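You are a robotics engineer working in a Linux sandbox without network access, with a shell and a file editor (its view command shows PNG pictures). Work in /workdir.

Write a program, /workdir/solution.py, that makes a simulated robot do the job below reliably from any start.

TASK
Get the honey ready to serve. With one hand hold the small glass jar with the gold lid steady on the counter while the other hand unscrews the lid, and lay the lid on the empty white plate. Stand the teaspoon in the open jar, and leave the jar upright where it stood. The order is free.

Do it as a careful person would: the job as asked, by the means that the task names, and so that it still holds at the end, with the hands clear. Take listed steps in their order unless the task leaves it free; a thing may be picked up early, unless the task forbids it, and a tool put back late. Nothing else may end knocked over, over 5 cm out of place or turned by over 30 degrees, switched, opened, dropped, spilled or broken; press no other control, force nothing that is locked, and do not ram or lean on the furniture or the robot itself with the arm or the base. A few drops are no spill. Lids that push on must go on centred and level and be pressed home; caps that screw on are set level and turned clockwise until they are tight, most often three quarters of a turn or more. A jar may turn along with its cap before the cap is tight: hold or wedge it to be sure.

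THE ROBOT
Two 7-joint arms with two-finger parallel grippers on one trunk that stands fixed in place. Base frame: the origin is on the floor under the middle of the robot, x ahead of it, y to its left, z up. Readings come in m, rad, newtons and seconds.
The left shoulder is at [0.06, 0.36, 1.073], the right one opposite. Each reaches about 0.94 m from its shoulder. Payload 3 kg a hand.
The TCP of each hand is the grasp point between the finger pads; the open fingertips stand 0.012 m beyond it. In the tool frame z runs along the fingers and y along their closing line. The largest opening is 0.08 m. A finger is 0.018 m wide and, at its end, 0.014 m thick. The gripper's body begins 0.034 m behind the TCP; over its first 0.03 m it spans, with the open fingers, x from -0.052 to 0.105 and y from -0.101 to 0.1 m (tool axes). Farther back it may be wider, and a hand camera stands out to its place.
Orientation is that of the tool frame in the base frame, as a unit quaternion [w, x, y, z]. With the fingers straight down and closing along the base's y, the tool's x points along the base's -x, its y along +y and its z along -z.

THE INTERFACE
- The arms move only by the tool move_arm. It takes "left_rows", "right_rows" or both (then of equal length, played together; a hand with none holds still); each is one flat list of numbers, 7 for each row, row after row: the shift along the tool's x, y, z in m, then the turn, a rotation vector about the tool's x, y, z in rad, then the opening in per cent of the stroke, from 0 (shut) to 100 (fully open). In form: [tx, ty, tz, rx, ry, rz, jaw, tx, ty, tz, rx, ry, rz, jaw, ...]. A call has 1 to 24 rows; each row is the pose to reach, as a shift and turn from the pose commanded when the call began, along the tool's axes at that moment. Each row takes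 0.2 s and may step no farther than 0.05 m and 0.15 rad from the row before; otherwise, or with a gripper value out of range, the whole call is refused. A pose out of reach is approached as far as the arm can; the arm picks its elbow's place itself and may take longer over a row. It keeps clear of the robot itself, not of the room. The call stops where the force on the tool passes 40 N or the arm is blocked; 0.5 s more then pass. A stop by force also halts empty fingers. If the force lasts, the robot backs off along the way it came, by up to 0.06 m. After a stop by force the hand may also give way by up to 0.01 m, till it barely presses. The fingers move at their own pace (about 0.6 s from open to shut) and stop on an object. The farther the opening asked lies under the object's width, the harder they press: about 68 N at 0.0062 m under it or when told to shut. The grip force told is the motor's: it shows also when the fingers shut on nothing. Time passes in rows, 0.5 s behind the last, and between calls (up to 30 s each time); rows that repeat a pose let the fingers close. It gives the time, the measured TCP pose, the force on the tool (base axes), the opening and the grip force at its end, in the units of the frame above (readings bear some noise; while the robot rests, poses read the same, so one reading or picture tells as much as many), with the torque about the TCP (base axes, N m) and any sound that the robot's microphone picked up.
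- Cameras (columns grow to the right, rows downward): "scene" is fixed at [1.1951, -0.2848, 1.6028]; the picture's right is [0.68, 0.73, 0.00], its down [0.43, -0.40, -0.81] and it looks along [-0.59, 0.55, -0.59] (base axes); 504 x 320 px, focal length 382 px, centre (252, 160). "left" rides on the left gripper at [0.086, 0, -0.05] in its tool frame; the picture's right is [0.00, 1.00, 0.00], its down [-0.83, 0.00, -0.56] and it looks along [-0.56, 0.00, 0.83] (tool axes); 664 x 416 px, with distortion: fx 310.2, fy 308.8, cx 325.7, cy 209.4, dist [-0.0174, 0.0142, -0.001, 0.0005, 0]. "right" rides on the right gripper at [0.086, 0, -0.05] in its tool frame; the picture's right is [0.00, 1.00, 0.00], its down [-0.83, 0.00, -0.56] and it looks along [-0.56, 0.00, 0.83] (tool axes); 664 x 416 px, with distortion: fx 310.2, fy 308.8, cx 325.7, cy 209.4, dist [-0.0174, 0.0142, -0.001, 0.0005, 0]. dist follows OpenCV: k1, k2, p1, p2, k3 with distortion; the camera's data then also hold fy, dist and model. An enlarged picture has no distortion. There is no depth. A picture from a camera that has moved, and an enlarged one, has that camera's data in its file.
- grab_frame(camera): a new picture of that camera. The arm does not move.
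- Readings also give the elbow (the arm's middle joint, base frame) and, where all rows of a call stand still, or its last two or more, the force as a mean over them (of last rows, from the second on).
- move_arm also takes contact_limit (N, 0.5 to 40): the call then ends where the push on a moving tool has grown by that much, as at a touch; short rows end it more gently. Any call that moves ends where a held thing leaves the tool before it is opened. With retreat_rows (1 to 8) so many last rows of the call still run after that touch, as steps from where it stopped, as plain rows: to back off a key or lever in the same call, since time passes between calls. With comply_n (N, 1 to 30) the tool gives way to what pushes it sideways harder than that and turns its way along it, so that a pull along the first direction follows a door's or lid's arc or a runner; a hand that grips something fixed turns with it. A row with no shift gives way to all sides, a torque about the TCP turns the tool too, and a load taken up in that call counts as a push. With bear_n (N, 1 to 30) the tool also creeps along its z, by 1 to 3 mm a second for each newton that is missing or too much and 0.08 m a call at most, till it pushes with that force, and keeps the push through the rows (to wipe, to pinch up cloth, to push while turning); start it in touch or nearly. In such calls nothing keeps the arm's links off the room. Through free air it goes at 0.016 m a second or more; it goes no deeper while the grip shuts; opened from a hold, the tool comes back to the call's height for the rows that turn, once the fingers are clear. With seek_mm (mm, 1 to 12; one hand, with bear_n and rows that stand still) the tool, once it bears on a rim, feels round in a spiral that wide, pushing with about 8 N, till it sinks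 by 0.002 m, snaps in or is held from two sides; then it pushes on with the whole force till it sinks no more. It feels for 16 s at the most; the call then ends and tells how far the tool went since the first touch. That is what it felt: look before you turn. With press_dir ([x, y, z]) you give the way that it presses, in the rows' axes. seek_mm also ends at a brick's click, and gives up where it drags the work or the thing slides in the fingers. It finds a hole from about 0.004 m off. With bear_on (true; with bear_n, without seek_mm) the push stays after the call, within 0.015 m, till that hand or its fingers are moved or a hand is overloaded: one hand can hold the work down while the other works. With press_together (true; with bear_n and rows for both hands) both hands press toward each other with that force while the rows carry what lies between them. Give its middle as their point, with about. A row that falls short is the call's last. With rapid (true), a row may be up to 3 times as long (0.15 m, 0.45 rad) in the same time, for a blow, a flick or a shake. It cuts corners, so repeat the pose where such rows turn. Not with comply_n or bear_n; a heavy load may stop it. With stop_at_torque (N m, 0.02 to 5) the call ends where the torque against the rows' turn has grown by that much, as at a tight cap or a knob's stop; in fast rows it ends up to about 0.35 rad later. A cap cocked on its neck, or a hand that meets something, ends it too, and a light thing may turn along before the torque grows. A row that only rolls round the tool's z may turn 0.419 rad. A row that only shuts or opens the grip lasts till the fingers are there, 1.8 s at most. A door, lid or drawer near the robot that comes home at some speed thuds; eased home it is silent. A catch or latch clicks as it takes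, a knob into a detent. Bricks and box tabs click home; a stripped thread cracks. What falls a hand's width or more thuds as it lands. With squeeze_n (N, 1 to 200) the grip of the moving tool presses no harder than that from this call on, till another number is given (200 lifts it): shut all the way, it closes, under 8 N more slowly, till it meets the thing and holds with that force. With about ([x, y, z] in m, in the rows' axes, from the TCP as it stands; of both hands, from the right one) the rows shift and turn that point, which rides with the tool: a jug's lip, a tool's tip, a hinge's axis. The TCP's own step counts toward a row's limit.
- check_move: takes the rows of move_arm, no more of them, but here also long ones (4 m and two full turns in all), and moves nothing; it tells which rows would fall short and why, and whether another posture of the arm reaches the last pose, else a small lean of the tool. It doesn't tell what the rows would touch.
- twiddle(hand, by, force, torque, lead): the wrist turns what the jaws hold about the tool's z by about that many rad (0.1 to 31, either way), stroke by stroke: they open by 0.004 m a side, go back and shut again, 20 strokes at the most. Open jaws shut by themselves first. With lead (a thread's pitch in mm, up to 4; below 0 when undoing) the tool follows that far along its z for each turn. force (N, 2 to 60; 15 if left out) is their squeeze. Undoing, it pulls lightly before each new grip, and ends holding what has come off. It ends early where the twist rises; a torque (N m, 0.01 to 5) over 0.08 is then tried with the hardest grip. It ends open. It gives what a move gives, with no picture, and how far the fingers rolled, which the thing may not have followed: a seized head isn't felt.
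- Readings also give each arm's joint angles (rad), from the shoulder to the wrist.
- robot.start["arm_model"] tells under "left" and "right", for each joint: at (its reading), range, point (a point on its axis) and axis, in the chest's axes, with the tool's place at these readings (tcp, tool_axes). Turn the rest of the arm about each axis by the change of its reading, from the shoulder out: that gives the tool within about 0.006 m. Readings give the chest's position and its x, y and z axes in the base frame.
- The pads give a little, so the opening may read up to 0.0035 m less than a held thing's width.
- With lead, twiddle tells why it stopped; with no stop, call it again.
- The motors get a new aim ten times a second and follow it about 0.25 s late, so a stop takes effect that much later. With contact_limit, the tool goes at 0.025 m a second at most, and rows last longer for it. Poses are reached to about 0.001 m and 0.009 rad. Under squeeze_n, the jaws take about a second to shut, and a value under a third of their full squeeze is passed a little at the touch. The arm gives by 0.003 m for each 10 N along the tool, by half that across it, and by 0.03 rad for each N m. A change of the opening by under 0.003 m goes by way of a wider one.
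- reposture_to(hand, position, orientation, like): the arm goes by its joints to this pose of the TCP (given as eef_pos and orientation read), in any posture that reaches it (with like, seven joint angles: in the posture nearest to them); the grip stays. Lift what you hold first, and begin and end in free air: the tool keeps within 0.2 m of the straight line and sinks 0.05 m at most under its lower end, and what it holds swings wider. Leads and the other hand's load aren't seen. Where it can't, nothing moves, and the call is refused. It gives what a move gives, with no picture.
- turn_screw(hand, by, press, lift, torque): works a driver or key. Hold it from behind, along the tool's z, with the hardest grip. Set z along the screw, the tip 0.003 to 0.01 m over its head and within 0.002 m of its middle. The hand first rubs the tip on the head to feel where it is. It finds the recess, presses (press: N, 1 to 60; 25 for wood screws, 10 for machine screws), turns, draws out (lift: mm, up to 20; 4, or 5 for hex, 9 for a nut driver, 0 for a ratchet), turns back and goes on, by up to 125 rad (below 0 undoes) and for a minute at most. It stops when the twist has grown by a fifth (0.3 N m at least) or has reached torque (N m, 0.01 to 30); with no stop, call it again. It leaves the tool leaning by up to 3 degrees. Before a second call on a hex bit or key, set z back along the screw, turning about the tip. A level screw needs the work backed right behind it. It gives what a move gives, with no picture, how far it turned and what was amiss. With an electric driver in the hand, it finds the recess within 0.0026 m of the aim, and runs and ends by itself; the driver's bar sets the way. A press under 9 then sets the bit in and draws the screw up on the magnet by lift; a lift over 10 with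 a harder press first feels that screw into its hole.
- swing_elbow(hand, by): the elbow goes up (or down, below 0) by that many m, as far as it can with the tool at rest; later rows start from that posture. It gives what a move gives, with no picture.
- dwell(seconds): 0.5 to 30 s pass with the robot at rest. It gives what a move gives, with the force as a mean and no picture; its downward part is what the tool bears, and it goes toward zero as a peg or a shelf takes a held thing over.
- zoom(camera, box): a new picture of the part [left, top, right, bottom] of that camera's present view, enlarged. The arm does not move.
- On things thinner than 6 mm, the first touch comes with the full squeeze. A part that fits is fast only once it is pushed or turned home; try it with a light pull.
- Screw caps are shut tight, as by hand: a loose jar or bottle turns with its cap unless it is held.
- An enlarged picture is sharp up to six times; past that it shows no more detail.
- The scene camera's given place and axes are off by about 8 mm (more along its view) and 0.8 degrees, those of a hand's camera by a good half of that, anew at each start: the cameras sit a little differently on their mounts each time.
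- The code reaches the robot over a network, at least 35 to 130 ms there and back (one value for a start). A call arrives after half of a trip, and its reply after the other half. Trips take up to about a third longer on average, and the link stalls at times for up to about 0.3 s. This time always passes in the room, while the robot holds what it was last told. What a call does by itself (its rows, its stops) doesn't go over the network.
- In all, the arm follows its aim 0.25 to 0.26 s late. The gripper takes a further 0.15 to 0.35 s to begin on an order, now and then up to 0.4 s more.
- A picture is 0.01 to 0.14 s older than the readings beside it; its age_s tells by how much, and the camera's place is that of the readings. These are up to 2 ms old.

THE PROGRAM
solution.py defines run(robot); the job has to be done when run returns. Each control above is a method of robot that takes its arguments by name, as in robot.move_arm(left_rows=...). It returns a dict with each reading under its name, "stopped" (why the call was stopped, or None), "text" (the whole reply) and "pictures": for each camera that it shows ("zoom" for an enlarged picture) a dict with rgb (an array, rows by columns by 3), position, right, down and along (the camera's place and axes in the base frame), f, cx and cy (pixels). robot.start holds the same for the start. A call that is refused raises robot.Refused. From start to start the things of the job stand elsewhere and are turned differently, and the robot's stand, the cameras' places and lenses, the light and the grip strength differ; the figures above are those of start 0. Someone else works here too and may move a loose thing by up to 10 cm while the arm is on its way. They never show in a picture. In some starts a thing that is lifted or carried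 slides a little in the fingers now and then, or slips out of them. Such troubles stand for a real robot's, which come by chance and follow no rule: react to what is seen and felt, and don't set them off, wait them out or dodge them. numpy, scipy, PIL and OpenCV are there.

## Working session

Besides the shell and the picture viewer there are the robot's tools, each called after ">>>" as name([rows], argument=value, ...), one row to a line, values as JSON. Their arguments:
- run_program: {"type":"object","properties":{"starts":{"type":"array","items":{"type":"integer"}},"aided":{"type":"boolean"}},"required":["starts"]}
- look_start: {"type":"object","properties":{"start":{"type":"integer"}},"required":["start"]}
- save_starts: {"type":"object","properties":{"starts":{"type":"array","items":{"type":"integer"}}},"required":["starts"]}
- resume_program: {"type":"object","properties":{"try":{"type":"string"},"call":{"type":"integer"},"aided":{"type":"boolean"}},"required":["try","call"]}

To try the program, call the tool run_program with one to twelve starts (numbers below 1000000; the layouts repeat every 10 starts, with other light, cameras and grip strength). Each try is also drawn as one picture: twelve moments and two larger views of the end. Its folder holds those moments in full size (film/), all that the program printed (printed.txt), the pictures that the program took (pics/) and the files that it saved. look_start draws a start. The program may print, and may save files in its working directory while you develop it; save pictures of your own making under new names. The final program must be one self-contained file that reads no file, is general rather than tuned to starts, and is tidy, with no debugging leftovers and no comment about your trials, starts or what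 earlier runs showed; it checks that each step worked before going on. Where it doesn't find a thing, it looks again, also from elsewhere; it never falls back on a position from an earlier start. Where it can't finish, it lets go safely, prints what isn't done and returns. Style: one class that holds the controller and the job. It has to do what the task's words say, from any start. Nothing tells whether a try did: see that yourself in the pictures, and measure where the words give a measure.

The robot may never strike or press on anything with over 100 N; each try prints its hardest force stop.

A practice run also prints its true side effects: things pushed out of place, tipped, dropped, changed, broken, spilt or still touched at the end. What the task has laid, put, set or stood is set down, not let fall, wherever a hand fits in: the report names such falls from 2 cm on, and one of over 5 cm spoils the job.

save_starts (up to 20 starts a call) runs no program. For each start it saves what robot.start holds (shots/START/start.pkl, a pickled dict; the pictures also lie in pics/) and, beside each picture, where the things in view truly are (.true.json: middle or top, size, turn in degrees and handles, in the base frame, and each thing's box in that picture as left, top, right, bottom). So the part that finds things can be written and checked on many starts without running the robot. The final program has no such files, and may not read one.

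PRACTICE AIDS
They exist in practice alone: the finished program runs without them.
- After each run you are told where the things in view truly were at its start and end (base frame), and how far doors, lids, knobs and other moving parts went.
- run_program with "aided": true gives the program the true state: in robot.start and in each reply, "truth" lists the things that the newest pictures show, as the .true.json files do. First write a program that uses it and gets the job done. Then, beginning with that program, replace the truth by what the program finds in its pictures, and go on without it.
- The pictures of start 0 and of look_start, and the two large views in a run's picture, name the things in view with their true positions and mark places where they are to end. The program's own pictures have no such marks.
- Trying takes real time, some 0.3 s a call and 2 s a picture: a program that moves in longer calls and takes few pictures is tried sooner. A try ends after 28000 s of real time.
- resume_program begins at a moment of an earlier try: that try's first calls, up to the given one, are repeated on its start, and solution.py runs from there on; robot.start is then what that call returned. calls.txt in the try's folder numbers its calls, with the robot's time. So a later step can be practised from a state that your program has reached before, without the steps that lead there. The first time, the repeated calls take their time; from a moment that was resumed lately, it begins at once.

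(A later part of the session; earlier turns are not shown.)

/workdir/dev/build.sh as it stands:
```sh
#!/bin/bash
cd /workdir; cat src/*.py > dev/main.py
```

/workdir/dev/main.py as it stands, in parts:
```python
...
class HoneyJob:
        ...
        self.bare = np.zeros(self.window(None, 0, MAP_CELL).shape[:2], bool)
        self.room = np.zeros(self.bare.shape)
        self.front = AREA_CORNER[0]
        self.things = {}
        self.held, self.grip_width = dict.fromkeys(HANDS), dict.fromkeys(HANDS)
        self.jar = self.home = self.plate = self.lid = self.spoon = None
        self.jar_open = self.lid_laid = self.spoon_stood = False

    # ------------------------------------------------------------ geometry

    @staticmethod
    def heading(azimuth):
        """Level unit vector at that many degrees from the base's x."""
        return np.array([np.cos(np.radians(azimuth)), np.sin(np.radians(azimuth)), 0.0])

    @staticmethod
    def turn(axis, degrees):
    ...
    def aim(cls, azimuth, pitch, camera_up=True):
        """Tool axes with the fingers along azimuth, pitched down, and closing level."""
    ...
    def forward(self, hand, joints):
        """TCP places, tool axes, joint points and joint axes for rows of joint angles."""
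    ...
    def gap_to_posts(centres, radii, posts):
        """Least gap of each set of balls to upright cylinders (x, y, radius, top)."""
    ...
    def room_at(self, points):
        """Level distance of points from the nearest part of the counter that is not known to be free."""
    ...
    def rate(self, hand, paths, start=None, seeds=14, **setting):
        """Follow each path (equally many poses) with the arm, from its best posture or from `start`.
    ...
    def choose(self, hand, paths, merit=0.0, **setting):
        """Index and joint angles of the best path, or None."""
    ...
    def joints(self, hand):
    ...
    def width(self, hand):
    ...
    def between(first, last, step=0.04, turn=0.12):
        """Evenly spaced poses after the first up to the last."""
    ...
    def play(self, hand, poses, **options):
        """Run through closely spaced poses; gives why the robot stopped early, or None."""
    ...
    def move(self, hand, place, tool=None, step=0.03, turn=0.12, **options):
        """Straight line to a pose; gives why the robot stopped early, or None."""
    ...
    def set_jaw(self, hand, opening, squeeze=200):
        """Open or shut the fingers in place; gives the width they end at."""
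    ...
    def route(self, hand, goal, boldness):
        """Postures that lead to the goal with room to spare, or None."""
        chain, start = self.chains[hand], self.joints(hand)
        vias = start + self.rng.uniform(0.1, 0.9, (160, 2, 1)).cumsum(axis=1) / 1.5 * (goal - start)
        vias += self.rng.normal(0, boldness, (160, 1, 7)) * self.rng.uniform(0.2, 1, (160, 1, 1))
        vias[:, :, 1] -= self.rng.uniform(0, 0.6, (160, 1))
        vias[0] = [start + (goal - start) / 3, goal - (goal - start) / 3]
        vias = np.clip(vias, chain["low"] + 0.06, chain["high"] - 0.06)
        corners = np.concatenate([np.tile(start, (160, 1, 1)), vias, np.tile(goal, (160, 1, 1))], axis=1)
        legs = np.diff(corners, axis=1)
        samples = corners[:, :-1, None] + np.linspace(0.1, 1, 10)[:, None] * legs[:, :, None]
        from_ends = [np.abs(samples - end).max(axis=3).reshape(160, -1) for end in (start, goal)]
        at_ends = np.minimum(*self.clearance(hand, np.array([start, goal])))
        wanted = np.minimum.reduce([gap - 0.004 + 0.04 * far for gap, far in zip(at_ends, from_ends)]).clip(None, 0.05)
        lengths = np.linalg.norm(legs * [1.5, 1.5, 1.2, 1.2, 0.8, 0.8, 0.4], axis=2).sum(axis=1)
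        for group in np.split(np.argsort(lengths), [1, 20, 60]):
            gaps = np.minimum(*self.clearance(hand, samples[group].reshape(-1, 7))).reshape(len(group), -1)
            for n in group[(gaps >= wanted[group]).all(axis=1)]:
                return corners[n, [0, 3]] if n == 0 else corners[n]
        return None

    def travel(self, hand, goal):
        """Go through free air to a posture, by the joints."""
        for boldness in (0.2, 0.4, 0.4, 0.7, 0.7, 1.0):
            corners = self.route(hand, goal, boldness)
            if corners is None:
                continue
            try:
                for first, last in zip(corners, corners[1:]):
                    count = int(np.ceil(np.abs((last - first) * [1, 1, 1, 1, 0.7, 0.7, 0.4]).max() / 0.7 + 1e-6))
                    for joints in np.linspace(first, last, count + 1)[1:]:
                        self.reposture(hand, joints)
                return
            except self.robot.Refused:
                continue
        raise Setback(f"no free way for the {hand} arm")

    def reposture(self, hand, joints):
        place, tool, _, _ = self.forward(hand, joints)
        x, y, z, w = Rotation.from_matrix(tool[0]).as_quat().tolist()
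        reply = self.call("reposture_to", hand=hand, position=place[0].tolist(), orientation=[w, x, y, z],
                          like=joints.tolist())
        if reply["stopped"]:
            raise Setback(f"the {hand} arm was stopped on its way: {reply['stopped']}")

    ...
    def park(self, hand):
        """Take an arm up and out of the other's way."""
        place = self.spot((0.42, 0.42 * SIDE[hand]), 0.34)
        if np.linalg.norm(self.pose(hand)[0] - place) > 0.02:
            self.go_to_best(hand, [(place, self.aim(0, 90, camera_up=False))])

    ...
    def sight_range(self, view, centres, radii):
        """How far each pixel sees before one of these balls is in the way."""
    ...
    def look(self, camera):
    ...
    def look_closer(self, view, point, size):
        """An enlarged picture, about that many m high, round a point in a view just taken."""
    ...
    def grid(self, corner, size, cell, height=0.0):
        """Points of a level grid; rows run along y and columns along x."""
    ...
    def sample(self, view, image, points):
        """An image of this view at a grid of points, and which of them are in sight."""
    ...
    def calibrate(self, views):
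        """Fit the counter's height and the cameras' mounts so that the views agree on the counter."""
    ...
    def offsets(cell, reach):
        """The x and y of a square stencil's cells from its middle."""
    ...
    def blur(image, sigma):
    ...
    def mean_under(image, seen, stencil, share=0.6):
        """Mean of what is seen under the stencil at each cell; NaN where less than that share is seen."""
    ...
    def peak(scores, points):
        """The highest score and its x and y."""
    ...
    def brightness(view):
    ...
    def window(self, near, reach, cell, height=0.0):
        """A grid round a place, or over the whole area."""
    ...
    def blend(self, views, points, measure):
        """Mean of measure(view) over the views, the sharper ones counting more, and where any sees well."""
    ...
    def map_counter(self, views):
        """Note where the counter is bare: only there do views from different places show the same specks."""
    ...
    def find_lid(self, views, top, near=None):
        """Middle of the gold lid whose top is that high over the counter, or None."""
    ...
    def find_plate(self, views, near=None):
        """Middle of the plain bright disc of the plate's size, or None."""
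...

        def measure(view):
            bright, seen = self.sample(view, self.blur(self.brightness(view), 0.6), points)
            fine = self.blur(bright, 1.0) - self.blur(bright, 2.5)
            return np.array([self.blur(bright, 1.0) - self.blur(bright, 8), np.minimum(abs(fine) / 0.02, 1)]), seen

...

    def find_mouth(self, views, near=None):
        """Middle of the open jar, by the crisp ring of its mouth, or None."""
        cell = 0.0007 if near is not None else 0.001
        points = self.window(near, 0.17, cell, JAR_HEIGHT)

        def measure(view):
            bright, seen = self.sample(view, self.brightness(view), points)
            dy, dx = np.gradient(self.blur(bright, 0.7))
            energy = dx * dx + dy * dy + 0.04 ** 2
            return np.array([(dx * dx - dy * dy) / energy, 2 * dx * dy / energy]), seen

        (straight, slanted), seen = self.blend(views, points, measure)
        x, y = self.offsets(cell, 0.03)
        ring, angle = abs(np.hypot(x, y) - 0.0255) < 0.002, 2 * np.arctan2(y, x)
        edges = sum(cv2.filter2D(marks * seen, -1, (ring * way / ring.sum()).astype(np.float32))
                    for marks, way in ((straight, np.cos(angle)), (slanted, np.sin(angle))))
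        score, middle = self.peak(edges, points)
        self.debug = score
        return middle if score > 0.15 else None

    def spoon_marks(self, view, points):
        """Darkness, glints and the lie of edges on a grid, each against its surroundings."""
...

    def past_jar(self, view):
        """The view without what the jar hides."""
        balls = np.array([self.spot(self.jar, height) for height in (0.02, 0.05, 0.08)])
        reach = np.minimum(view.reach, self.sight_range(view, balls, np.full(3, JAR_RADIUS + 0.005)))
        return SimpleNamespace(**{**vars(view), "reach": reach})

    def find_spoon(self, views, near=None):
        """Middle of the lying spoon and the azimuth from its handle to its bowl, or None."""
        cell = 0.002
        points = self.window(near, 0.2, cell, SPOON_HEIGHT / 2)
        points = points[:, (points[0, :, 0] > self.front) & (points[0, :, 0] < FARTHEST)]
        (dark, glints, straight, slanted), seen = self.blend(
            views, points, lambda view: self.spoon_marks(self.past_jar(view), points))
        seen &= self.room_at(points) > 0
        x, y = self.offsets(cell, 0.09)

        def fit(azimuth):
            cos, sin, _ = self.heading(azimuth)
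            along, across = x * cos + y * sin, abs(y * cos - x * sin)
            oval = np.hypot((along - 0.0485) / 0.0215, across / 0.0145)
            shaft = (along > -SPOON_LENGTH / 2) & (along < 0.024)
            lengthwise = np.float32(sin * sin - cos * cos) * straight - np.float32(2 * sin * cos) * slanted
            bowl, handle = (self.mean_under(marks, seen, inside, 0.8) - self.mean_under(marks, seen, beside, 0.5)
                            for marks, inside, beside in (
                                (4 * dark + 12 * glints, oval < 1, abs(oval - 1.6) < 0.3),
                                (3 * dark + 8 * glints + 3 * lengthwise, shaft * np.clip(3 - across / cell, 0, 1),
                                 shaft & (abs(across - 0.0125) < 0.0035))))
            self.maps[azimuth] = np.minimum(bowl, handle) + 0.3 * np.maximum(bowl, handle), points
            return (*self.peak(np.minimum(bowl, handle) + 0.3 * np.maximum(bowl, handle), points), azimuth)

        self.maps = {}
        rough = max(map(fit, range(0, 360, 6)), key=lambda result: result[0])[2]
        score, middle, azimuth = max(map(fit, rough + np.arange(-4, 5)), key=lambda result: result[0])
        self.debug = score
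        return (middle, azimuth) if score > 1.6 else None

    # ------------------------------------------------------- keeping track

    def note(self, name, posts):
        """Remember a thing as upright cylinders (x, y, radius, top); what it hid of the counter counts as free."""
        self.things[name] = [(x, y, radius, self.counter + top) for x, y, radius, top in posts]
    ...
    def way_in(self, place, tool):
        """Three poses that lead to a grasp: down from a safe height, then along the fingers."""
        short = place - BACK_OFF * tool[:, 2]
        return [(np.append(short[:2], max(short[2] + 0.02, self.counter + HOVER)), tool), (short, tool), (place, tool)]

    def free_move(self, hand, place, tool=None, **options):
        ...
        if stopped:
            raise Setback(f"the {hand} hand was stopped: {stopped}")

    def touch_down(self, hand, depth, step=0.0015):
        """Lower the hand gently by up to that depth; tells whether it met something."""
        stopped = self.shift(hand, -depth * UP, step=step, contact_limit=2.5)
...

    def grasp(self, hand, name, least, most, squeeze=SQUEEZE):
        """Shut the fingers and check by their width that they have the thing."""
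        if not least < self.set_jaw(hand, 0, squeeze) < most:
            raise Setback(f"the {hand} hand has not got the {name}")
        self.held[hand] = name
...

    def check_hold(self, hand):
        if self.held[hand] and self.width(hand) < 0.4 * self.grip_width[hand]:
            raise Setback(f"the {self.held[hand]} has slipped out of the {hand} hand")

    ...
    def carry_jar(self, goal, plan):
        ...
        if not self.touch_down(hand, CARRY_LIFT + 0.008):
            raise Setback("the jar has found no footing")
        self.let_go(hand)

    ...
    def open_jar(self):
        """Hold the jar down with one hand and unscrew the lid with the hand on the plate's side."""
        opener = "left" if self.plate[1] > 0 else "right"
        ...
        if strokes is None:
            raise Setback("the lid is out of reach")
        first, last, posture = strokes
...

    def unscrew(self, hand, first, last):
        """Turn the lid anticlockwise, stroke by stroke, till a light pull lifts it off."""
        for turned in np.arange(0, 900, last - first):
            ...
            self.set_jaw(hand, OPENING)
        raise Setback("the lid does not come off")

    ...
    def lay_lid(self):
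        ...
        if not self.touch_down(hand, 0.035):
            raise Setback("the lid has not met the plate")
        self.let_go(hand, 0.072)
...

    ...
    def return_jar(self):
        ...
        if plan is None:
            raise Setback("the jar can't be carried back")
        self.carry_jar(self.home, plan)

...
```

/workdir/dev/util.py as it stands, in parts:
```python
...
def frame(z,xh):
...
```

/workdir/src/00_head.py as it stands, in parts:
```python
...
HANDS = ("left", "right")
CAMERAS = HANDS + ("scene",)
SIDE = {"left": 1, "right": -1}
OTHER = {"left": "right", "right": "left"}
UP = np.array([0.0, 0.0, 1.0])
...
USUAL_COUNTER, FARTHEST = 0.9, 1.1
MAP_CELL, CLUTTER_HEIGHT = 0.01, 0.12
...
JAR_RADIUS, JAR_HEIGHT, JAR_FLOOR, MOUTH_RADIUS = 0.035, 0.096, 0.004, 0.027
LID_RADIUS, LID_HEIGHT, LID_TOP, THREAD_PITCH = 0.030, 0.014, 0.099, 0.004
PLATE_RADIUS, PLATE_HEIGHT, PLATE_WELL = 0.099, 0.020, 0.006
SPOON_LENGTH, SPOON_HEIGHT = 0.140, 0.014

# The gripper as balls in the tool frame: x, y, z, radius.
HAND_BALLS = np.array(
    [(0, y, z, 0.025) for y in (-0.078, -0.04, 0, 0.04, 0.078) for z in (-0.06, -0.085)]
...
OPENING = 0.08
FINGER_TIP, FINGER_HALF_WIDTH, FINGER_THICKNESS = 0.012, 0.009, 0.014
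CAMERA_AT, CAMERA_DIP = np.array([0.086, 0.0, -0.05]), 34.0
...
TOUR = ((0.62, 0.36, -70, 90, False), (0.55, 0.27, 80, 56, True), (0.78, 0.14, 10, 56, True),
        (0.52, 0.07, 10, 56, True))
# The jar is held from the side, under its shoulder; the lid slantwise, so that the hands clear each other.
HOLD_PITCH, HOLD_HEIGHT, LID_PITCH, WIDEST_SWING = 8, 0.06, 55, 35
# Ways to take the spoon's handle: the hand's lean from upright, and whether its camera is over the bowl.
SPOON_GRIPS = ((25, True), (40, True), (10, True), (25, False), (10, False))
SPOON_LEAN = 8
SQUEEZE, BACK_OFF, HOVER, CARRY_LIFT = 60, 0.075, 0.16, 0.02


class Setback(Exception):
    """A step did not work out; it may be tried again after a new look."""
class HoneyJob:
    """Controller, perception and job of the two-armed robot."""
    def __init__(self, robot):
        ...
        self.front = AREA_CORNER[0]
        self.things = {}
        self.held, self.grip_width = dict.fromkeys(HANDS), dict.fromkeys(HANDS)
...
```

```bash
cd /workdir && mkdir -p old && cp -r src old/src_v1 && cp dev/main.py old/main_v1.py && python - <<'E'
p='src/00_head.py'; s=open(p).read()
s=s.replace('''SPOON_LENGTH, SPOON_HEIGHT = 0.140, 0.014
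''','''SPOON_LENGTH, SPOON_HEIGHT = 0.140, 0.014
BULK = {"jar": (JAR_RADIUS, LID_TOP), "plate": (PLATE_RADIUS, PLATE_HEIGHT), "lid": (LID_RADIUS, PLATE_HEIGHT),
        "spoon": (0.015, SPOON_HEIGHT)}
''')
s=s.replace('''SPOON_LEAN = 8
''','')
s=s.replace('''SQUEEZE, BACK_OFF, HOVER, CARRY_LIFT = 60, 0.075, 0.16, 0.02
''','''SQUEEZE, BACK_OFF, HOVER, CARRY_LIFT = 60, 0.075, 0.16, 0.02
MOST_STEPS, MOST_FAILURES_IN_A_ROW = 70, 4
''')
s=s[:s.index('        self.things = {}')]+'''        # Where each thing is (the spoon with its azimuth), its bulk, and which things want a new look near where.
        self.at, self.things, self.unsure = {}, {}, {}
        self.false_spoons = []
        self.held, self.grip_width = dict.fromkeys(HANDS), dict.fromkeys(HANDS)
        self.spoon_in_hand = None
        self.homes = {}
        self.lid_turned = 0
        self.surveyed = self.jar_open = self.lid_set_down = self.spoon_stands = self.inspected = False

'''+s[s.index('    # ------------------------------------------------------------ geometry'):]
open(p,'w').write(s)

p='src/20_motion.py'; s=open(p).read()
s=s.replace('''        for group in np.split(''','''        if self.held[hand]:
            x, _, z = self.forward(hand, samples.reshape(-1, 7))[0].reshape(160, -1, 3).transpose(2, 0, 1)
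            lengths += 10 * z.max(axis=1) + 30 * np.maximum(self.front + 0.08 - x, 0).max(axis=1)
        for group in np.split(''')
s=s.replace('''"""Postures that lead to the goal with room to spare, or None."""''','''"""Postures that lead to the goal with room to spare, a load low and over the counter; or None."""''')
s=s.replace('''        for boldness in (0.2, 0.4, 0.4, 0.7, 0.7, 1.0):
''','''        stride = 0.7
        for boldness in (0.2, 0.4, 0.4, 0.7, 0.7, 1.0):
''')
s=s.replace('''.max() / 0.7 + 1e-6))''','''.max() / stride + 1e-6))''')
s=s.replace('''            except self.robot.Refused:
                continue
''','''            except self.robot.Refused:
                stride *= 0.6
''')
s=s.replace('''                          like=joints.tolist())
''','''                          like=joints.tolist())
        self.check_hold(hand)
''')
open(p,'w').write(s)

p='src/35_find.py'; s=open(p).read()
s=s[:s.index('    def past_jar(')]+'''    def past_jar(self, view):
        """The view without what the jar hides."""
        balls = np.array([self.spot(self.at["jar"], height) for height in (0.02, 0.05, 0.08)])
        reach = np.minimum(view.reach, self.sight_range(view, balls, np.full(3, JAR_RADIUS + 0.005)))
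        return SimpleNamespace(**{**vars(view), "reach": reach})

    def find_spoon(self, views, near=None):
        """The x and y of the lying spoon's middle and the azimuth from its handle to its bowl, or None."""
        cell = 0.002
        points = self.window(near, 0.2, cell, SPOON_HEIGHT / 2)
        points = points[:, (points[0, :, 0] > self.front + 0.01) & (points[0, :, 0] < FARTHEST)]
        (dark, glints, straight, slanted), seen = self.blend(
            views, points, lambda view: self.spoon_marks(self.past_jar(view), points))
        seen &= self.room_at(points) > 0
        x, y = self.offsets(cell, 0.09)
        beliefs = [(place, -0.7) for place in self.false_spoons]
        if "spoon" in self.things:
            beliefs.append((self.at["spoon"], 0.5))

        def fit(azimuth):
            cos, sin, _ = self.heading(azimuth)
            along, across = x * cos + y * sin, abs(y * cos - x * sin)
            oval = np.hypot((along - 0.0485) / 0.0215, across / 0.0145)
            shaft = (along > -SPOON_LENGTH / 2) & (along < 0.024)
            bowl, handle = (self.mean_under(marks, seen, inside, 0.8) - self.mean_under(marks, seen, beside, 0.5)
                            for marks, inside, beside in (
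                                (4 * dark + 12 * glints, oval < 1, abs(oval - 1.6) < 0.3),
                                (3 * dark + 8 * glints + 3 * self.lengthwise(straight, slanted, azimuth),
                                 shaft * np.clip(3 - across / cell, 0, 1), shaft & (abs(across - 0.0125) < 0.0035))))
            scores = np.minimum(bowl, handle) + 0.3 * np.maximum(bowl, handle)
            self.maps[azimuth] = scores.copy(), points
            for place, bonus in beliefs:
                if self.heading(place[2]) @ self.heading(azimuth) > 0.97:
                    scores += bonus * (np.linalg.norm(points[..., :2] - place[:2], axis=2) < 0.02)
            return (*self.peak(scores, points), azimuth)

        self.maps = {}
        rough = max(map(fit, range(0, 360, 6)), key=lambda result: result[0])[2]
        score, middle, azimuth = max(map(fit, rough + np.arange(-4, 5)), key=lambda result: result[0])
        self.debug = score
        return np.append(middle, azimuth) if score > (1.5 if near is None else 2.0) else None

    def spoon_in_jar(self, view):
        """Whether a view from above shows the straight edges of a handle inside the jar's mouth."""
        cell = 0.0004
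        x, y = self.offsets(cell, 0.03)
        points = self.spot(self.at["jar"], JAR_HEIGHT) + np.dstack([x, y, 0 * x])
        (straight, slanted), _ = self.edge_marks(view, points, 1.5, 0.012)
        scores = []
        for azimuth in range(0, 360, 6):
            cos, sin, _ = self.heading(azimuth)
            band = (x * cos + y * sin > 0.003) & (abs(y * cos - x * sin) < 0.007) & (np.hypot(x, y) < 0.021)
            scores.append(self.lengthwise(straight, slanted, azimuth)[band].mean())
        self.debug = max(scores)
        return max(scores) > 0.2

    def find_held_tip(self, views, poses):
        """The tip of the held spoon in the tool frame, or None, from two views of one still camera with the hand moved."""
        change = self.blur(self.brightness(views[0]) - self.brightness(views[1]), 1)
        shade = cv2.resize(cv2.medianBlur(np.uint8(np.clip(128 + 200 * change[::4, ::4], 0, 255)), 31),
                           change.shape[::-1])
        change = self.blur(np.minimum(abs(change - (shade.astype(np.float32) - 128) / 200) / 0.08, 1), 2)
        model = np.array([(back, 0) for back in np.linspace(0.045, 0.085, 14)]
                         + [(0.0215 + 0.018 * size * np.cos(angle), 0.012 * size * np.sin(angle))
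                            for size in (0.5, 1) for angle in np.linspace(0, 2 * np.pi, 12, endpoint=False)])
        angles, lengths = np.meshgrid(np.arctan2(*self.spoon_in_hand[::2]) + np.radians(np.arange(-60, 60, 0.5)),
                                      np.arange(0.085, 0.14, 0.002))
        ways = np.column_stack([np.sin(angles).ravel(), np.zeros(angles.size), np.cos(angles).ravel()])
        local = ways[:, None] * (lengths.reshape(-1, 1, 1) - model[:, :1]) + model[:, 1:] * (0, 1, 0)
        scores = 1.0
        for view, (place, tool) in zip(views, poses):
            changed, seen = self.sample(view, change, place + local @ tool.T)
            scores = np.minimum(scores, (changed * seen).mean(axis=1))
        self.debug = scores.max(), change
        return ways[scores.argmax()] * lengths.ravel()[scores.argmax()] if scores.max() > 0.4 else None

    def find(self, name, views, near=None):
        if name == "jar":
            return self.find_mouth(views, near) if self.jar_open else self.find_lid(views, LID_TOP, near)
        if name == "lid":
            return self.find_lid(views, LID_HEIGHT + PLATE_WELL / 2, near)
        return self.find_plate(views, near) if name == "plate" else self.find_spoon(views, near)
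'''
old=s[s.index('''        def measure(view):
            bright, seen = self.sample(view, self.brightness(view), points)
            dy, dx'''):s.index('''        x, y = self.offsets(cell, 0.03)
        ring''')]
s=s.replace(old,'''        (straight, slanted), seen = self.blend(views, points, lambda view: self.edge_marks(view, points, 0.7, 0.04))
''')
s=s.replace('''    def find_mouth(''','''    def edge_marks(self, view, points, sigma, faint):
        """The lie of edges on a grid, as cosine and sine of twice their normal's angle; faint ones count less."""
        bright, seen = self.sample(view, self.brightness(view), points)
        dy, dx = np.gradient(self.blur(bright, sigma))
        energy = dx * dx + dy * dy + faint ** 2
        return np.array([(dx * dx - dy * dy) / energy, 2 * dx * dy / energy]), seen

    def lengthwise(self, straight, slanted, azimuth):
        """How much such edges run along an azimuth."""
        cos, sin, _ = self.heading(2 * azimuth).astype(np.float32)
        return -cos * straight - sin * slanted

    def find_mouth(''')
s=s.replace("return middle if score > 0.15 else None","return middle if score > 0.3 else None")
open(p,'w').write(s)
E
cat > src/40_track.py <<'E'

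    # ------------------------------------------------------- keeping track

    def note(self, name, place, margin=0.04):
        """Remember where a thing is, and its bulk as upright cylinders; the counter round it counts as free."""
        self.at[name] = place
        self.unsure.pop(name, None)
        radius, top = BULK[name]
        middles = [place] if name != "spoon" else [place[:2] + along * self.heading(place[2])[:2]
                                                   for along in np.linspace(-0.056, 0.056, 5)]
        self.things[name] = [(*middle, radius, self.counter + top) for middle in middles]
        if name == "jar" and self.spoon_stands:
            self.things[name].append((*place, 0.045, self.counter + SPOON_LENGTH + 0.005))
        cells = self.window(None, 0, MAP_CELL)[..., :2]
        for middle in middles:
            self.bare |= np.linalg.norm(cells - middle, axis=2) < radius + margin
        free = (self.bare | (cells[..., 0] < self.front + 0.04)).astype(np.uint8)
        self.room = cv2.distanceTransform(free, cv2.DIST_L2, 5) * MAP_CELL

    def apart(self, name, place):
        return np.linalg.norm(self.at[name][:2] - place[:2])

    def room_for(self, name, places):
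        """Level gap from each of these places to the other things and the clutter."""
        spots = np.array([self.spot(place) for place in places])
        posts = [post for other, thing in self.things.items() if other != name for post in thing]
        return np.minimum(self.gap_to_posts(spots[:, None], np.zeros(1), posts), self.room_at(spots))

    def free_spots(self, name, near, wanted_gap):
        """Free places on the counter: those near `near`, with room all round and clear of the edge first."""
        spots = self.grid((self.front + 0.08, -0.36), (0.85 - self.front - 0.08, 0.76), 0.04).reshape(-1, 3)[:, :2]
        gaps = self.room_for(name, spots)
        costs = (np.linalg.norm(spots - near[:2], axis=1) - 2 * np.minimum(gaps, wanted_gap)
                 - np.minimum(spots[:, 0] - self.front, 0.13))
        return [spots[n] for n in np.argsort(costs) if gaps[n] > 0.09]

    def free_hands(self):
        return [hand for hand in HANDS if not self.held[hand]]

    def holder_of(self, name):
        return next((hand for hand in HANDS if self.held[hand] == name), None)

    def tour(self, stray=0.0):
        """Views of the whole counter within reach, from places up to `stray` off the usual ones."""
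        views = []
        for hand in self.free_hands():
            if not self.held[OTHER[hand]]:
                self.park(OTHER[hand])
            for x, y, azimuth, pitch, camera_up in TOUR:
                place = self.spot((x, y * SIDE[hand]) + self.rng.uniform(-stray, stray, 2), 0.31)
                choice = self.choose(hand, [[(place, self.aim(azimuth * SIDE[hand], pitch, camera_up))]])
                if choice is not None:
                    self.travel(hand, choice[1][0])
                    views.append(self.look(hand))
        return views

    @staticmethod
    def viewpoint(target, tool, distance):
        """The pose with these tool axes from which the hand's camera has the target in the middle."""
        dip = np.radians(CAMERA_DIP)
        return target - tool @ (CAMERA_AT + distance * np.array([-np.sin(dip), 0, np.cos(dip)])), tool

    def look_at(self, place):
        """A list with a view of a place, as straight from above as a free hand can take it."""
        hands = sorted(self.free_hands(), key=lambda hand: -SIDE[hand] * place[1])
        for pitch, hand in itertools.product((90 - CAMERA_DIP, 40, 22), hands):
            in_the_way = len(hands) == 2 and np.linalg.norm(self.pose(OTHER[hand])[0][:2] - place) < 0.4
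            paths = [[self.viewpoint(self.spot(place), self.aim(azimuth, pitch), 0.32)]
                     for azimuth in range(-150, 181, 30)]
            choice = self.choose(hand, paths, seeds=6, other=False if in_the_way else None)
            if choice is not None:
                if in_the_way:
                    self.park(OTHER[hand])
                self.travel(hand, choice[1][0])
                return [self.look(hand)]
        return []

    def sight(self, name, view):
        """Take a last look at a thing; the step is off if the thing isn't where it was."""
        before = self.at[name]
        found = self.find(name, [view], before)
        if found is None:
            self.unsure[name] = before[:2]
            raise Setback(f"the {name} is not to be seen where it was")
        self.note(name, found)
        if self.apart(name, before) > 0.015 or name == "spoon" and np.cos(np.radians(found[2] - before[2])) < 0.97:
            raise Setback(f"the {name} is not where it was")

    def found_at_jar(self, name):
        """Look whether the lid is on the jar or the spoon in it, and note that."""
        views = self.look_at(self.at["jar"])
        if not views:
            raise Setback("no camera can look down on the jar")
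        if name == "lid":
            self.jar_open = self.find_lid(views, LID_TOP, self.at["jar"]) is None
            return not self.jar_open
        closer = self.look_closer(views[0], self.spot(self.at["jar"], JAR_HEIGHT), 0.12)
        self.sight("jar", views[0])
        self.spoon_stands = self.spoon_in_jar(closer)
        self.note("jar", self.at["jar"])
        return self.spoon_stands

    def searches(self, near):
        """Ever more views in which to look for a thing, and where in them: first round where it was."""
        views = []
        for shift in ((0, 0), (0.09, 0.08), (0.06, -0.12), (-0.07, 0.02)) if near is not None else ():
            views += self.look_at(near + shift)
            if views:
                yield views, near
        yield views + self.tour(stray=0.05) + [self.look("scene")], None

    def locate(self):
        """Find a thing whose place is unsure."""
        name = next(name for name in BULK if name in self.unsure)
        near = self.unsure[name]
        if name in ("lid", "spoon") and near is not None and self.apart("jar", near) < 0.1:
            if self.jar_open and self.found_at_jar(name):
                del self.unsure[name]
                return
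        for views, place in self.searches(near):
            found = self.find(name, views, place)
            if found is not None:
                return self.note(name, found)
        raise Setback(f"the {name} is not to be seen")

    def survey(self):
        """Calibrate the cameras, map the counter and find the things."""
        views = [self.look(camera) for camera in CAMERAS]
        self.calibrate(views)
        views += self.tour()
        self.calibrate(views)
        self.map_counter(views)
        self.unsure = dict.fromkeys(("jar", "plate", "spoon"))
        self.surveyed = True
        for name in list(self.unsure):
            found = self.find(name, views)
            if found is None:
                return
            self.note(name, found, margin=0.04 + BULK[name][1])

    def inspect(self):
        self.unsure.update({name: self.at[name] for name in ("jar", "plate", "lid")})
        self.inspected = True
E
git -C /workdir status >/dev/null 2>&1; rm src/40_job.py
cat > src/50_handle.py <<'E'

    # ------------------------------------------------------------ handling

    def way_in(self, place, tool):
        """Three poses that lead to a grasp: down from a safe height, then along the fingers."""
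        short = place - BACK_OFF * tool[:, 2]
        return [(np.append(short[:2], max(short[2] + 0.02, self.counter + HOVER)), tool), (short, tool), (place, tool)]

    def has_lost(self, hand):
        return bool(self.held[hand]) and self.width(hand) < max(0.001, self.grip_width[hand] - 0.025)

    def check_hold(self, hand):
        if self.has_lost(hand):
            raise Setback(f"the {self.held[hand]} has slipped out of the {hand} hand")

    def check_free(self, hand, stopped):
        """Check a move on which nothing should be met or lost."""
        self.check_hold(hand)
        if stopped:
            raise Setback(f"the {hand} hand was stopped: {stopped}")

    def free_move(self, hand, place, tool=None, **options):
        self.check_free(hand, self.move(hand, place, tool, **options))

    def touch_down(self, hand, depth, step=0.0015):
        """Lower the hand gently by up to that depth; tells whether it met something."""
        stopped = self.shift(hand, -depth * UP, step=step, contact_limit=2.5)
        self.check_hold(hand)
        return bool(stopped)

    def grasp(self, hand, name, least, most):
        """Shut the fingers and check by their width that they have the thing."""
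        if not least < self.set_jaw(hand, 0, SQUEEZE) < most:
            if name != "lid" or self.jar_open:
                self.unsure[name] = self.at[name][:2]
            raise Setback(f"the {hand} hand has not got the {name}")
        self.held[hand] = name
        self.grip_width[hand] = self.width(hand)

    def carry_lid(self, hand):
        place, tool = self.pose(hand)
        self.load[hand] = np.array([(*(tool.T @ (-LID_HEIGHT / 2 * UP)), LID_RADIUS)])
        self.things.pop("lid", None)
        self.lid_set_down = False

    def carry_spoon(self, hand, tip):
        """Remember that the hand has the spoon, with the tip at that place in the tool frame."""
        self.spoon_in_hand = tip
        self.load[hand] = np.array([(*(part * tip), 0.016) for part in (0.88, 0.65, 0.4)])
        self.things.pop("spoon", None)

    def let_go(self, hand):
        """Open the fingers and leave by the way in; what they held wants a new look."""
        place, tool = self.pose(hand)
        name, load = self.held[hand], self.load[hand]
        if name and (name != "lid" or self.jar_open):
            self.unsure[name] = (place + tool @ load[-1, :3] if len(load) else place)[:2]
        self.held[hand], self.load[hand] = None, np.zeros((0, 4))
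        if self.jaw[hand] == 0:
            self.set_jaw(hand, min(self.width(hand) + 0.018, OPENING))
        if place[2] < self.counter + HOVER - 0.01:
            for place, _ in self.way_in(place, tool)[1::-1]:
                self.move(hand, place, step=0.015, contact_limit=None)
        if self.jaw[hand] < OPENING:
            self.set_jaw(hand, OPENING)

    def set_down(self, hand, path, posture):
        """Lower what the hand holds along the path till it rests, and let go of it."""
        self.free_move(hand, path[-1][0] + 0.025 * UP, path[-1][1], step=0.02, contact_limit=None)
        if not self.touch_down(hand, 0.04):
            raise Setback(f"the {self.held[hand]} has found no footing")
        self.let_go(hand)

    def put_away(self):
        """Lay the spoon or the lid on a free spot of the counter."""
        hand = self.holder_of("spoon") or self.holder_of("lid")
        name, pitch, camera_up, reach = self.held[hand], LID_PITCH, True, 0.0
        if name == "spoon":
            angle = np.degrees(np.arctan2(*self.spoon_in_hand[::2]))
            pitch, camera_up, reach = np.clip(abs(angle) + 8, 50, 90), angle > 0, 0.045
        self.park(OTHER[hand])
        for spot in self.free_spots(name, self.pose(hand)[0], 0.17)[:12]:
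            paths = [[(self.spot(spot, height) - reach * self.heading(azimuth), self.aim(azimuth, pitch, camera_up))
                      for height in (HOVER, 0.08, 0.018)] for azimuth in -SIDE[hand] * np.arange(0, 91, 30)]
            choice = self.choose(hand, paths, seeds=6, touching=("counter",))
            if choice is not None:
                self.travel(hand, choice[1][0])
                self.touch_down(hand, HOVER - 0.06, step=0.005) or self.touch_down(hand, 0.06)
                return self.let_go(hand)
        raise Setback(f"there is no free spot for the {name}")

    def recover(self):
        """Get the hands clear after a setback; a lid or spoon that is still well held is kept."""
        for hand in sorted(HANDS, key=lambda hand: self.held[hand] == "jar"):
            name = self.held[hand]
            if name == "spoon" and not self.has_lost(hand) or name == "lid" and self.jar_open and not self.has_lost(hand):
                place = self.pose(hand)[0]
                over_jar = self.apart("jar", place) < 0.07
                rise = self.counter + (JAR_HEIGHT + SPOON_LENGTH if over_jar and name == "spoon" else HOVER) - place[2]
                self.shift(hand, max(rise, 0) * UP, step=0.01)
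                if not self.has_lost(hand):
                    continue
            elif name == "jar":
                self.shift(hand, -(CARRY_LIFT + 0.01) * UP, step=0.0015, contact_limit=2.5)
            self.let_go(hand)
E
sed -i 's/, contact_limit=None//' src/50_handle.py
cat > src/60_jar.py <<'E'

    # ------------------------------------------------------------- the jar

    def hold_pose(self, jar, azimuth, lift=0.0):
        return self.spot(jar, HOLD_HEIGHT + lift) - 0.004 * self.heading(azimuth), self.aim(azimuth, HOLD_PITCH)

    def take_jar(self, hand, azimuth, posture):
        self.travel(hand, posture)
        self.sight("jar", self.look(hand))
        self.free_move(hand, *self.way_in(*self.hold_pose(self.at["jar"], azimuth))[1], step=0.02)
        self.sight("jar", self.look(hand))
        self.unsure["jar"] = self.at["jar"]
        self.free_move(hand, *self.hold_pose(self.at["jar"], azimuth), step=0.005, contact_limit=3)
        self.grasp(hand, "jar", 2 * JAR_RADIUS - 0.006, 2 * JAR_RADIUS + 0.003)
        self.homes.setdefault("jar", self.unsure.pop("jar"))

    def press_jar_down(self, hand):
        place, tool = self.pose(hand)
        self.play(hand, [(place, tool)] * 5, bear_n=10, press_dir=(-tool.T @ UP).tolist(), bear_on=True)

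    def plan_carrying(self, goal):
        """Hand, azimuth, first posture and line to carry the jar to the goal, round other things and unturned; or None."""
        way = goal - self.at["jar"]
        aside = np.array([-way[1], way[0]]) / (np.linalg.norm(way) + 1e-6)
        parts = np.linspace(0, 1, 13)[:, None]
        bows = (0, 0.03, -0.03, 0.06, -0.06, 0.1, -0.1)
        lines = [self.at["jar"] + parts * way + bow * np.sin(np.pi * parts) * aside for bow in bows]
        for line in sorted(lines, key=lambda line: -np.minimum(self.room_for("jar", line), JAR_RADIUS + 0.02).sum()):
            plans = []
            for hand in HANDS if line[:, 0].min() > min(self.front + 0.05, *line[[0, -1], 0]) - 0.001 else ():
                azimuths = -SIDE[hand] * np.arange(-30, 136, 15)
                paths = [self.way_in(*self.hold_pose(line[0], azimuth))
                         + [self.hold_pose(place, azimuth, CARRY_LIFT) for place in line[::2]]
                         + self.way_in(*self.hold_pose(goal, azimuth))[::-1] for azimuth in azimuths]
                scores, postures = self.rate(hand, paths, touching=("jar",), other=False)
                if scores.max() > 0:
                    plans.append((scores.max(), hand, azimuths[scores.argmax()], postures[scores.argmax(), 0], line))
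            if plans:
                return max(plans, key=lambda plan: plan[0])[1:]
        return None

    def carry_jar(self, hand, azimuth, posture, line):
        self.park(OTHER[hand])
        self.take_jar(hand, azimuth, posture)
        self.free_move(hand, self.pose(hand)[0] + CARRY_LIFT * UP, step=0.006)
        corners = [self.pose(hand)] + [self.hold_pose(place, azimuth, CARRY_LIFT) for place in line[1:]]
        poses = [pose for first, last in zip(corners, corners[1:]) for pose in self.between(first, last, 0.015)]
        self.check_free(hand, self.play(hand, poses + poses[-1:], contact_limit=4))
        if not self.touch_down(hand, CARRY_LIFT + 0.008):
            raise Setback("the jar has found no footing")
        self.let_go(hand)

    def move_jar(self, near, wanted_gap, suits):
        """Carry the jar to a free spot for which suits() holds."""
        stood = self.at["jar"]
        for spot in self.free_spots("jar", near, wanted_gap)[:12]:
            self.note("jar", spot)
            suitable = suits()
            self.note("jar", stood)
            carrying = suitable and self.plan_carrying(spot)
            if carrying:
                return self.carry_jar(*carrying)
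        raise Setback("there is no better spot for the jar")

    def return_jar(self):
        plan = self.plan_carrying(self.homes["jar"])
        if plan is None:
            raise Setback("the jar can't be carried back")
        self.carry_jar(*plan)

    def plate_hand(self):
        return "left" if self.at["plate"][1] > 0 else "right"

    def lid_pose(self, azimuth, lift=0.0):
        return self.spot(self.at["jar"], LID_TOP + lift), self.aim(azimuth, LID_PITCH)

    def plan_strokes(self, hold_azimuth, hold_posture):
        """First and last azimuth of the widest strokes that the holding hand leaves room for, and a posture; or None."""
        swings = [hold_azimuth + 180 + np.array([first, first + sweep]) for sweep in (2 * WIDEST_SWING, 50, 35)
                  for first in np.unique(np.linspace(-WIDEST_SWING, WIDEST_SWING - sweep, 3))]
        paths = [self.way_in(*self.lid_pose((first + last) / 2))
                 + [self.lid_pose(first + part * (last - first)) for part in (0.25, 0, 0.25, 0.5, 0.75, 1)]
                 for first, last in swings]
        choice = self.choose(self.plate_hand(), paths, merit=np.ptp(swings, axis=1) / 40,
                             touching=("jar", "hand"), other=hold_posture)
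        return choice and (*swings[choice[0]], choice[1][0])

    def plan_holding(self):
        """Azimuth and first posture of a hold on the jar that lets the hand on the plate's side work, or None."""
        holder = OTHER[self.plate_hand()]
        azimuths = -SIDE[holder] * np.arange(40, 131, 10)
        paths = [self.way_in(*self.hold_pose(self.at["jar"], azimuth)) for azimuth in azimuths]
        scores, postures = self.rate(holder, paths, touching=("jar",), other=False)
        plans = []
        for n in np.flatnonzero(scores > 0):
            strokes = self.plan_strokes(azimuths[n], postures[n, -1])
            if strokes:
                plans.append((scores[n] + (strokes[1] - strokes[0]) / 40, azimuths[n], postures[n, 0]))
        return max(plans, key=lambda plan: plan[0])[1:] if plans else None

    def bring_jar_near(self):
        self.move_jar(0.75 * np.array(WORK_SPOT) + 0.25 * self.at["jar"], 0.15, self.plan_holding)

    def open_jar(self):
        """Hold the jar down with one hand and unscrew the lid with the hand on the plate's side."""
        opener = self.plate_hand()
        plan = self.plan_holding()
        if plan is None:
            return self.bring_jar_near()
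        self.park(opener)
        self.take_jar(OTHER[opener], *plan)
        self.press_jar_down(OTHER[opener])
        strokes = self.plan_strokes(plan[0], self.joints(OTHER[opener]))
        if strokes is None:
            raise Setback("the lid is out of reach")
        first, last, posture = strokes
        self.travel(opener, posture)
        self.sight("jar", self.look(opener))
        self.free_move(opener, *self.lid_pose((first + last) / 2, 0.02), step=0.015)
        self.free_move(opener, *self.lid_pose((first + last) / 2), step=0.004, contact_limit=4)
        self.unscrew(opener, first, last)
        self.jar_open = True
        self.carry_lid(opener)
        self.free_move(opener, *self.lid_pose((first + last) / 2, 0.025), turn=0.08)
        self.free_move(opener, self.pose(opener)[0] - 0.05 * self.pose(opener)[1][:, 2], step=0.015)

    def unscrew(self, hand, first, last):
        """Turn the lid anticlockwise, stroke by stroke, till a light pull lifts it off."""
        for _ in range(int(720 / (last - first))):
            rise, next_rise = np.minimum(THREAD_PITCH / 360 * (self.lid_turned + np.array([0, last - first])), 0.003)
            self.free_move(hand, *self.lid_pose(first, rise))
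            self.grasp(hand, "lid", 2 * LID_RADIUS - 0.006, 2 * LID_RADIUS + 0.003)
            self.free_move(hand, *self.lid_pose(last, next_rise), turn=0.09)
            self.lid_turned += last - first
            if self.lid_turned >= 270:
                if not self.shift(hand, 0.015 * UP, step=0.001, contact_limit=4):
                    return
                self.free_move(hand, *self.lid_pose(last, next_rise))
                self.press_jar_down(OTHER[hand])
            self.held[hand] = None
            self.set_jaw(hand, OPENING)
        raise Setback("the lid does not come off")

    # ------------------------------------------------------------- the lid

    def lid_paths(self, place):
        """Ways to come down on a place with the lid, or on the lid, from all sides."""
        return [[(self.spot(place, height), self.aim(azimuth, LID_PITCH))
                 for height in (HOVER, 0.08, PLATE_WELL + LID_HEIGHT)] for azimuth in range(-150, 181, 15)]

    def plan_laying(self, hand, **setting):
        """The pose that lays the lid on the plate, as near its middle as may be, and the first posture; or None."""
        inward = self.chains[hand]["points"][1, :2] - self.at["plate"]
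        for off in (0, 0.02, 0.035):
            paths = self.lid_paths(self.at["plate"] + off * inward / np.linalg.norm(inward))
            choice = self.choose(hand, paths, seeds=6, touching=("plate", "counter", "lid"), **setting)
            if choice is not None:
                return paths[choice[0]][-1], choice[1][0]
        return None

    def lay_lid(self):
        hand = self.holder_of("lid")
        plan = self.plan_laying(hand)
        if plan is None:
            self.park(OTHER[hand])
            plan = self.plan_laying(hand)
        if plan is None:
            return self.put_away()
        (place, tool), posture = plan
        self.travel(hand, posture)
        self.sight("plate", self.look(hand))
        self.free_move(hand, place + 0.025 * UP, tool, step=0.02)
        if not self.touch_down(hand, 0.035):
            raise Setback("the lid has not met the plate")
        self.let_go(hand)
        self.lid_set_down = True

    def pick_lid(self):
        hand = self.plate_hand()
        self.park(OTHER[hand])
        paths = self.lid_paths(self.at["lid"])
        choice = self.choose(hand, paths, seeds=6, touching=("plate", "counter", "lid"))
        if choice is None:
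            return self.clear_jar_from("lid")
        self.travel(hand, choice[1][0])
        self.sight("lid", self.look(hand))
        self.free_move(hand, self.spot(self.at["lid"], 0.045), paths[choice[0]][-1][1], step=0.02)
        self.touch_down(hand, 0.035)
        self.grasp(hand, "lid", 2 * LID_RADIUS - 0.006, 2 * LID_RADIUS + 0.003)
        self.carry_lid(hand)
        self.free_move(hand, self.pose(hand)[0] + 0.06 * UP, step=0.012)

    def clear_jar_from(self, name):
        """Make room for the hand by a thing that can't be picked up."""
        if self.apart("jar", self.at[name]) > 0.2:
            raise Setback(f"the {name} is out of reach")
        self.move_jar(self.at["jar"], 0.18, lambda: self.apart("jar", self.at[name]) > 0.2)
E
cat > src/70_spoon.py <<'E'

    # ----------------------------------------------------------- the spoon

    def spoon_grasp(self, lean, camera_up):
        """The pose with the fingers' lowest corners on the counter by the handle's end, and the tip in its frame."""
        middle, ahead = self.spot(self.at["spoon"]), self.heading(self.at["spoon"][2])
        tool = self.aim(self.at["spoon"][2], 90 - lean, camera_up)
        corner = middle - (0.055 - 0.0003 * lean) * ahead
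        place = corner - tool @ (-FINGER_HALF_WIDTH if camera_up else FINGER_HALF_WIDTH, 0, FINGER_TIP)
        return place, tool, tool.T @ (middle + SPOON_LENGTH / 2 * ahead + 0.008 * UP - place)

    def plan_picking(self, hands, grips, rate_use):
        """Hand, grip and first posture to pick the spoon up, or None; rate_use(hand, tip) rates what is to follow."""
        plans = []
        for hand, (rank, grip) in itertools.product(hands, enumerate(grips)):
            place, tool, tip = self.spoon_grasp(*grip)
            sights = [self.aim(self.at["spoon"][2], pitch, grip[1]) for pitch in ((58, 75) if grip[1] else (85,))]
            paths = [[self.viewpoint(self.spot(self.at["spoon"]), sight, 0.24), (place + 0.06 * UP, tool),
                      (place, tool)] for sight in sights]
            scores, postures = self.rate(hand, paths, touching=("spoon", "counter"), jaw=0.03, other=False)
            use = rate_use(hand, tip) if scores.max() > 0 else -1
            if use > 0:
                plans.append((scores.max() + use - 0.1 * rank, hand, grip, postures[scores.argmax(), 0]))
        return max(plans, key=lambda plan: plan[0])[1:] if plans else None

    def pick_spoon(self, hand, grip, posture):
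        self.park(OTHER[hand])
        self.travel(hand, posture)
        self.sight("spoon", self.look(hand))
        place, tool, tip = self.spoon_grasp(*grip)
        self.jaw[hand] = 0.03
        self.unsure["spoon"] = self.at["spoon"][:2]
        self.free_move(hand, place + 0.06 * UP, tool)
        self.free_move(hand, place + 0.025 * UP, tool, step=0.015)
        if not self.touch_down(hand, 0.031) or self.pose(hand)[0][2] > place[2] + 0.004:
            raise Setback("the fingers have not come down beside the spoon")
        if self.set_jaw(hand, 0, 6) < 0.001:
            self.false_spoons.append(self.at["spoon"])
            del self.things["spoon"]
        self.grasp(hand, "spoon", 0.001, 0.012)
        del self.unsure["spoon"]
        self.carry_spoon(hand, tip)
        self.free_move(hand, self.pose(hand)[0] + 0.06 * UP, step=0.012)

    def standing_path(self, tip, azimuth):
        """Poses that bring the spoon upright over the jar from the side, lower it to the bottom and back off."""
        angle = np.degrees(np.arctan2(*tip[::2]))
        tool = self.aim(azimuth, 92 - abs(angle), angle < 0)
        place = self.spot(self.at["jar"], JAR_FLOOR) - 0.004 * self.heading(azimuth) - tool @ tip
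        return [(place + 0.115 * UP - 0.04 * self.heading(azimuth), tool), (place + 0.115 * UP, tool),
                (place + 0.06 * UP, tool)] + self.way_in(place, tool)[::-1]

    def plan_standing(self, hand, tip, azimuths=None, **setting):
        """Score, azimuth and postures of the best way to stand the spoon in the jar."""
        azimuths = -SIDE[hand] * np.arange(-60, 136, 15) if azimuths is None else azimuths
        scores, postures = self.rate(hand, [self.standing_path(tip, azimuth) for azimuth in azimuths],
                                     seeds=8, touching=("jar", "counter"), **setting)
        return scores.max(), azimuths[scores.argmax()], postures[scores.argmax()]

    def post_watcher(self, watcher, azimuth, postures):
        """Bring the free hand's camera to where it sees the spoon over the jar from the side."""
        ways = list(itertools.product((-140, -120, -100, -80, -60, 60, 80, 100, 120, 140), (15, 0)))
        paths = [[self.viewpoint(self.spot(self.at["jar"], JAR_HEIGHT + 0.04), self.aim(azimuth + turn, pitch), 0.3)]
                 for turn, pitch in ways]
        rated = [self.rate(watcher, paths, other=posture) for posture in postures[[0, 3]]]
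        scores = np.minimum(rated[0][0], rated[1][0])
        if scores.max() <= 0:
            raise Setback("the other hand can't watch the jar")
        merit = np.array([abs(np.sin(np.radians(turn))) for turn, _ in ways])
        self.travel(watcher, rated[0][1][np.argmax(scores + merit), 0])

    def aim_spoon(self, hand, azimuth):
        """Bring the tip over the jar's mouth, as the other hand's camera sees it; gives the pose at the bottom."""
        watcher = OTHER[hand]
        for _ in range(3):
            views, poses = [], []
            for pose in self.standing_path(self.spoon_in_hand, azimuth)[:2]:
                self.free_move(hand, *pose)
                views.append(self.look(watcher))
                poses.append(self.pose(hand))
            self.check_hold(hand)
            self.sight("jar", views[0])
            expected, tip = self.spoon_in_hand, self.find_held_tip(views, poses)
            if tip is None:
                raise Setback("the spoon is not to be seen in the hand")
            self.carry_spoon(hand, tip)
            if self.plan_standing(hand, tip, [azimuth], start=self.joints(hand))[0] < 0:
                raise Setback("the spoon has turned too far in the fingers")
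            if np.linalg.norm(tip - expected) < 0.012:
                return self.standing_path(tip, azimuth)[3]
        raise Setback("the spoon keeps turning in the fingers")

    def stand_spoon(self):
        plan = self.plan_picking(HANDS, SPOON_GRIPS, lambda hand, tip: self.plan_standing(hand, tip, other=False)[0])
        if plan is None:
            if all(self.plan_standing(hand, self.spoon_grasp(*SPOON_GRIPS[0])[2], other=False)[0] < 0 for hand in HANDS):
                return self.bring_jar_near()
            return self.clear_jar_from("spoon")
        hand = plan[0]
        self.pick_spoon(*plan)
        score, azimuth, postures = self.plan_standing(hand, self.spoon_in_hand, other=False)
        if score < 0:
            raise Setback("the jar is out of the spoon's reach")
        self.travel(hand, postures[0])
        self.post_watcher(OTHER[hand], azimuth, postures)
        place, tool = self.aim_spoon(hand, azimuth)
        self.free_move(hand, place + 0.11 * UP, tool)
        if self.touch_down(hand, 0.09, step=0.005):
            raise Setback("the spoon has met the jar's rim")
        if not self.touch_down(hand, 0.04):
            raise Setback("the spoon has not met the jar's bottom")
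        self.let_go(hand)
        self.things["jar"].append((*self.at["jar"], 0.045, self.counter + SPOON_LENGTH))
E
cat > src/90_job.py <<'E'

    # ------------------------------------------------------------- the job

    def lid_laid(self):
        return self.lid_set_down and "lid" in self.things and self.apart("lid", self.at["plate"]) < 0.06

    def astray(self, name, slack):
        return name in self.homes and self.apart(name, self.homes[name]) > slack

    def release_jar(self):
        self.let_go(self.holder_of("jar"))

    def next_step(self):
        """What is to be done now, or None when all is done."""
        if not self.surveyed:
            return self.survey
        if self.holder_of("jar") and not self.holder_of("lid"):
            return self.release_jar
        if self.unsure:
            return self.locate
        if self.holder_of("spoon"):
            return self.put_away
        if self.holder_of("lid"):
            return self.lay_lid
        if not self.lid_laid():
            if self.plan_laying(self.plate_hand(), other=False) is None:
                return self.draw_plate_near
            return self.pick_lid if self.jar_open else self.open_jar
        if self.astray("plate", 0.04):
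            return self.push_plate_back
        if not self.spoon_stands:
            return self.stand_spoon
        if self.astray("jar", 0.015):
            return self.return_jar
        return None if self.inspected else self.inspect

    def attempt(self, step, *arguments):
        """Run a step; tells whether it went through."""
        try:
            step(*arguments)
        except (Setback, self.robot.Refused) as trouble:
            print(f"Setback: {trouble}")
            return False
        return True

    def wind_up(self):
        """Leave nothing in the hands, the jar in its place if it can be, and the arms clear."""
        self.attempt(self.recover)
        for hand in HANDS:
            if self.held[hand] and not self.attempt(self.put_away):
                self.attempt(self.touch_down, hand, 0.3)
                self.attempt(self.let_go, hand)
        if self.astray("jar", 0.015) and "jar" not in self.unsure and not self.attempt(self.return_jar):
            self.attempt(self.recover)
        for hand in HANDS:
            self.attempt(self.park, hand)

    def report(self):
        goals = {"unscrewing the lid": self.jar_open, "laying the lid on the plate": self.lid_laid(),
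                 "standing the spoon in the jar": self.spoon_stands,
                 "leaving the jar where it stood": not self.astray("jar", 0.03),
                 "leaving the plate where it stood": not self.astray("plate", 0.05),
                 "a last look at it all": self.inspected and not self.unsure}
        undone = [goal for goal, done in goals.items() if not done]
        print("Not done: " + "; ".join(undone) + "." if undone else "The honey is ready to serve.")

    def work(self):
        failures = 0
        for _ in range(MOST_STEPS):
            step = self.next_step()
            if step is None or failures == MOST_FAILURES_IN_A_ROW:
                break
            if self.attempt(step):
                failures = 0
            else:
                failures += 1
                self.attempt(self.recover)
        self.wind_up()
        self.report()


def run(robot):
    HoneyJob(robot).work()
E
cat > src/80_plate.py <<'E'

    # ----------------------------------------------------------- the plate

    def draw_plate_near(self):
        raise Setback("the plate is out of reach")

    def push_plate_back(self):
        raise Setback("the plate is out of reach")
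E
python - <<'E'
p='/workdir/src/00_head.py'; s=open(p).read()
s=s.replace("HOLD_PITCH, HOLD_HEIGHT, LID_PITCH, WIDEST_SWING = 8, 0.06, 55, 35\n","HOLD_PITCH, HOLD_HEIGHT, LID_PITCH, WIDEST_SWING = 8, 0.06, 55, 35\n# Where both hands can work best.\nWORK_SPOT = (0.58, 0.0)\n")
open(p,'w').write(s)
p='/workdir/src/50_handle.py'; s=open(p).read()
s=s[:s.index('    def set_down(')]+s[s.index('    def put_away('):]
open(p,'w').write(s)
p='/workdir/src/20_motion.py'; s=open(p).read()
s=s.replace('''        """Take an arm up and out of the other's way."""
''','''        """Take an arm up and out of the other's way."""
        if self.held[hand] == "jar":
            self.let_go(hand)
''')
open(p,'w').write(s)
E
dev/build.sh; python -c "import ast;ast.parse(open('dev/main.py').read())"; wc -l dev/main.py
```

```text
1335 dev/main.pyTraceback (most recent call last):
  File "<stdin>", line 22, in <module>
ValueError: substring not found
```

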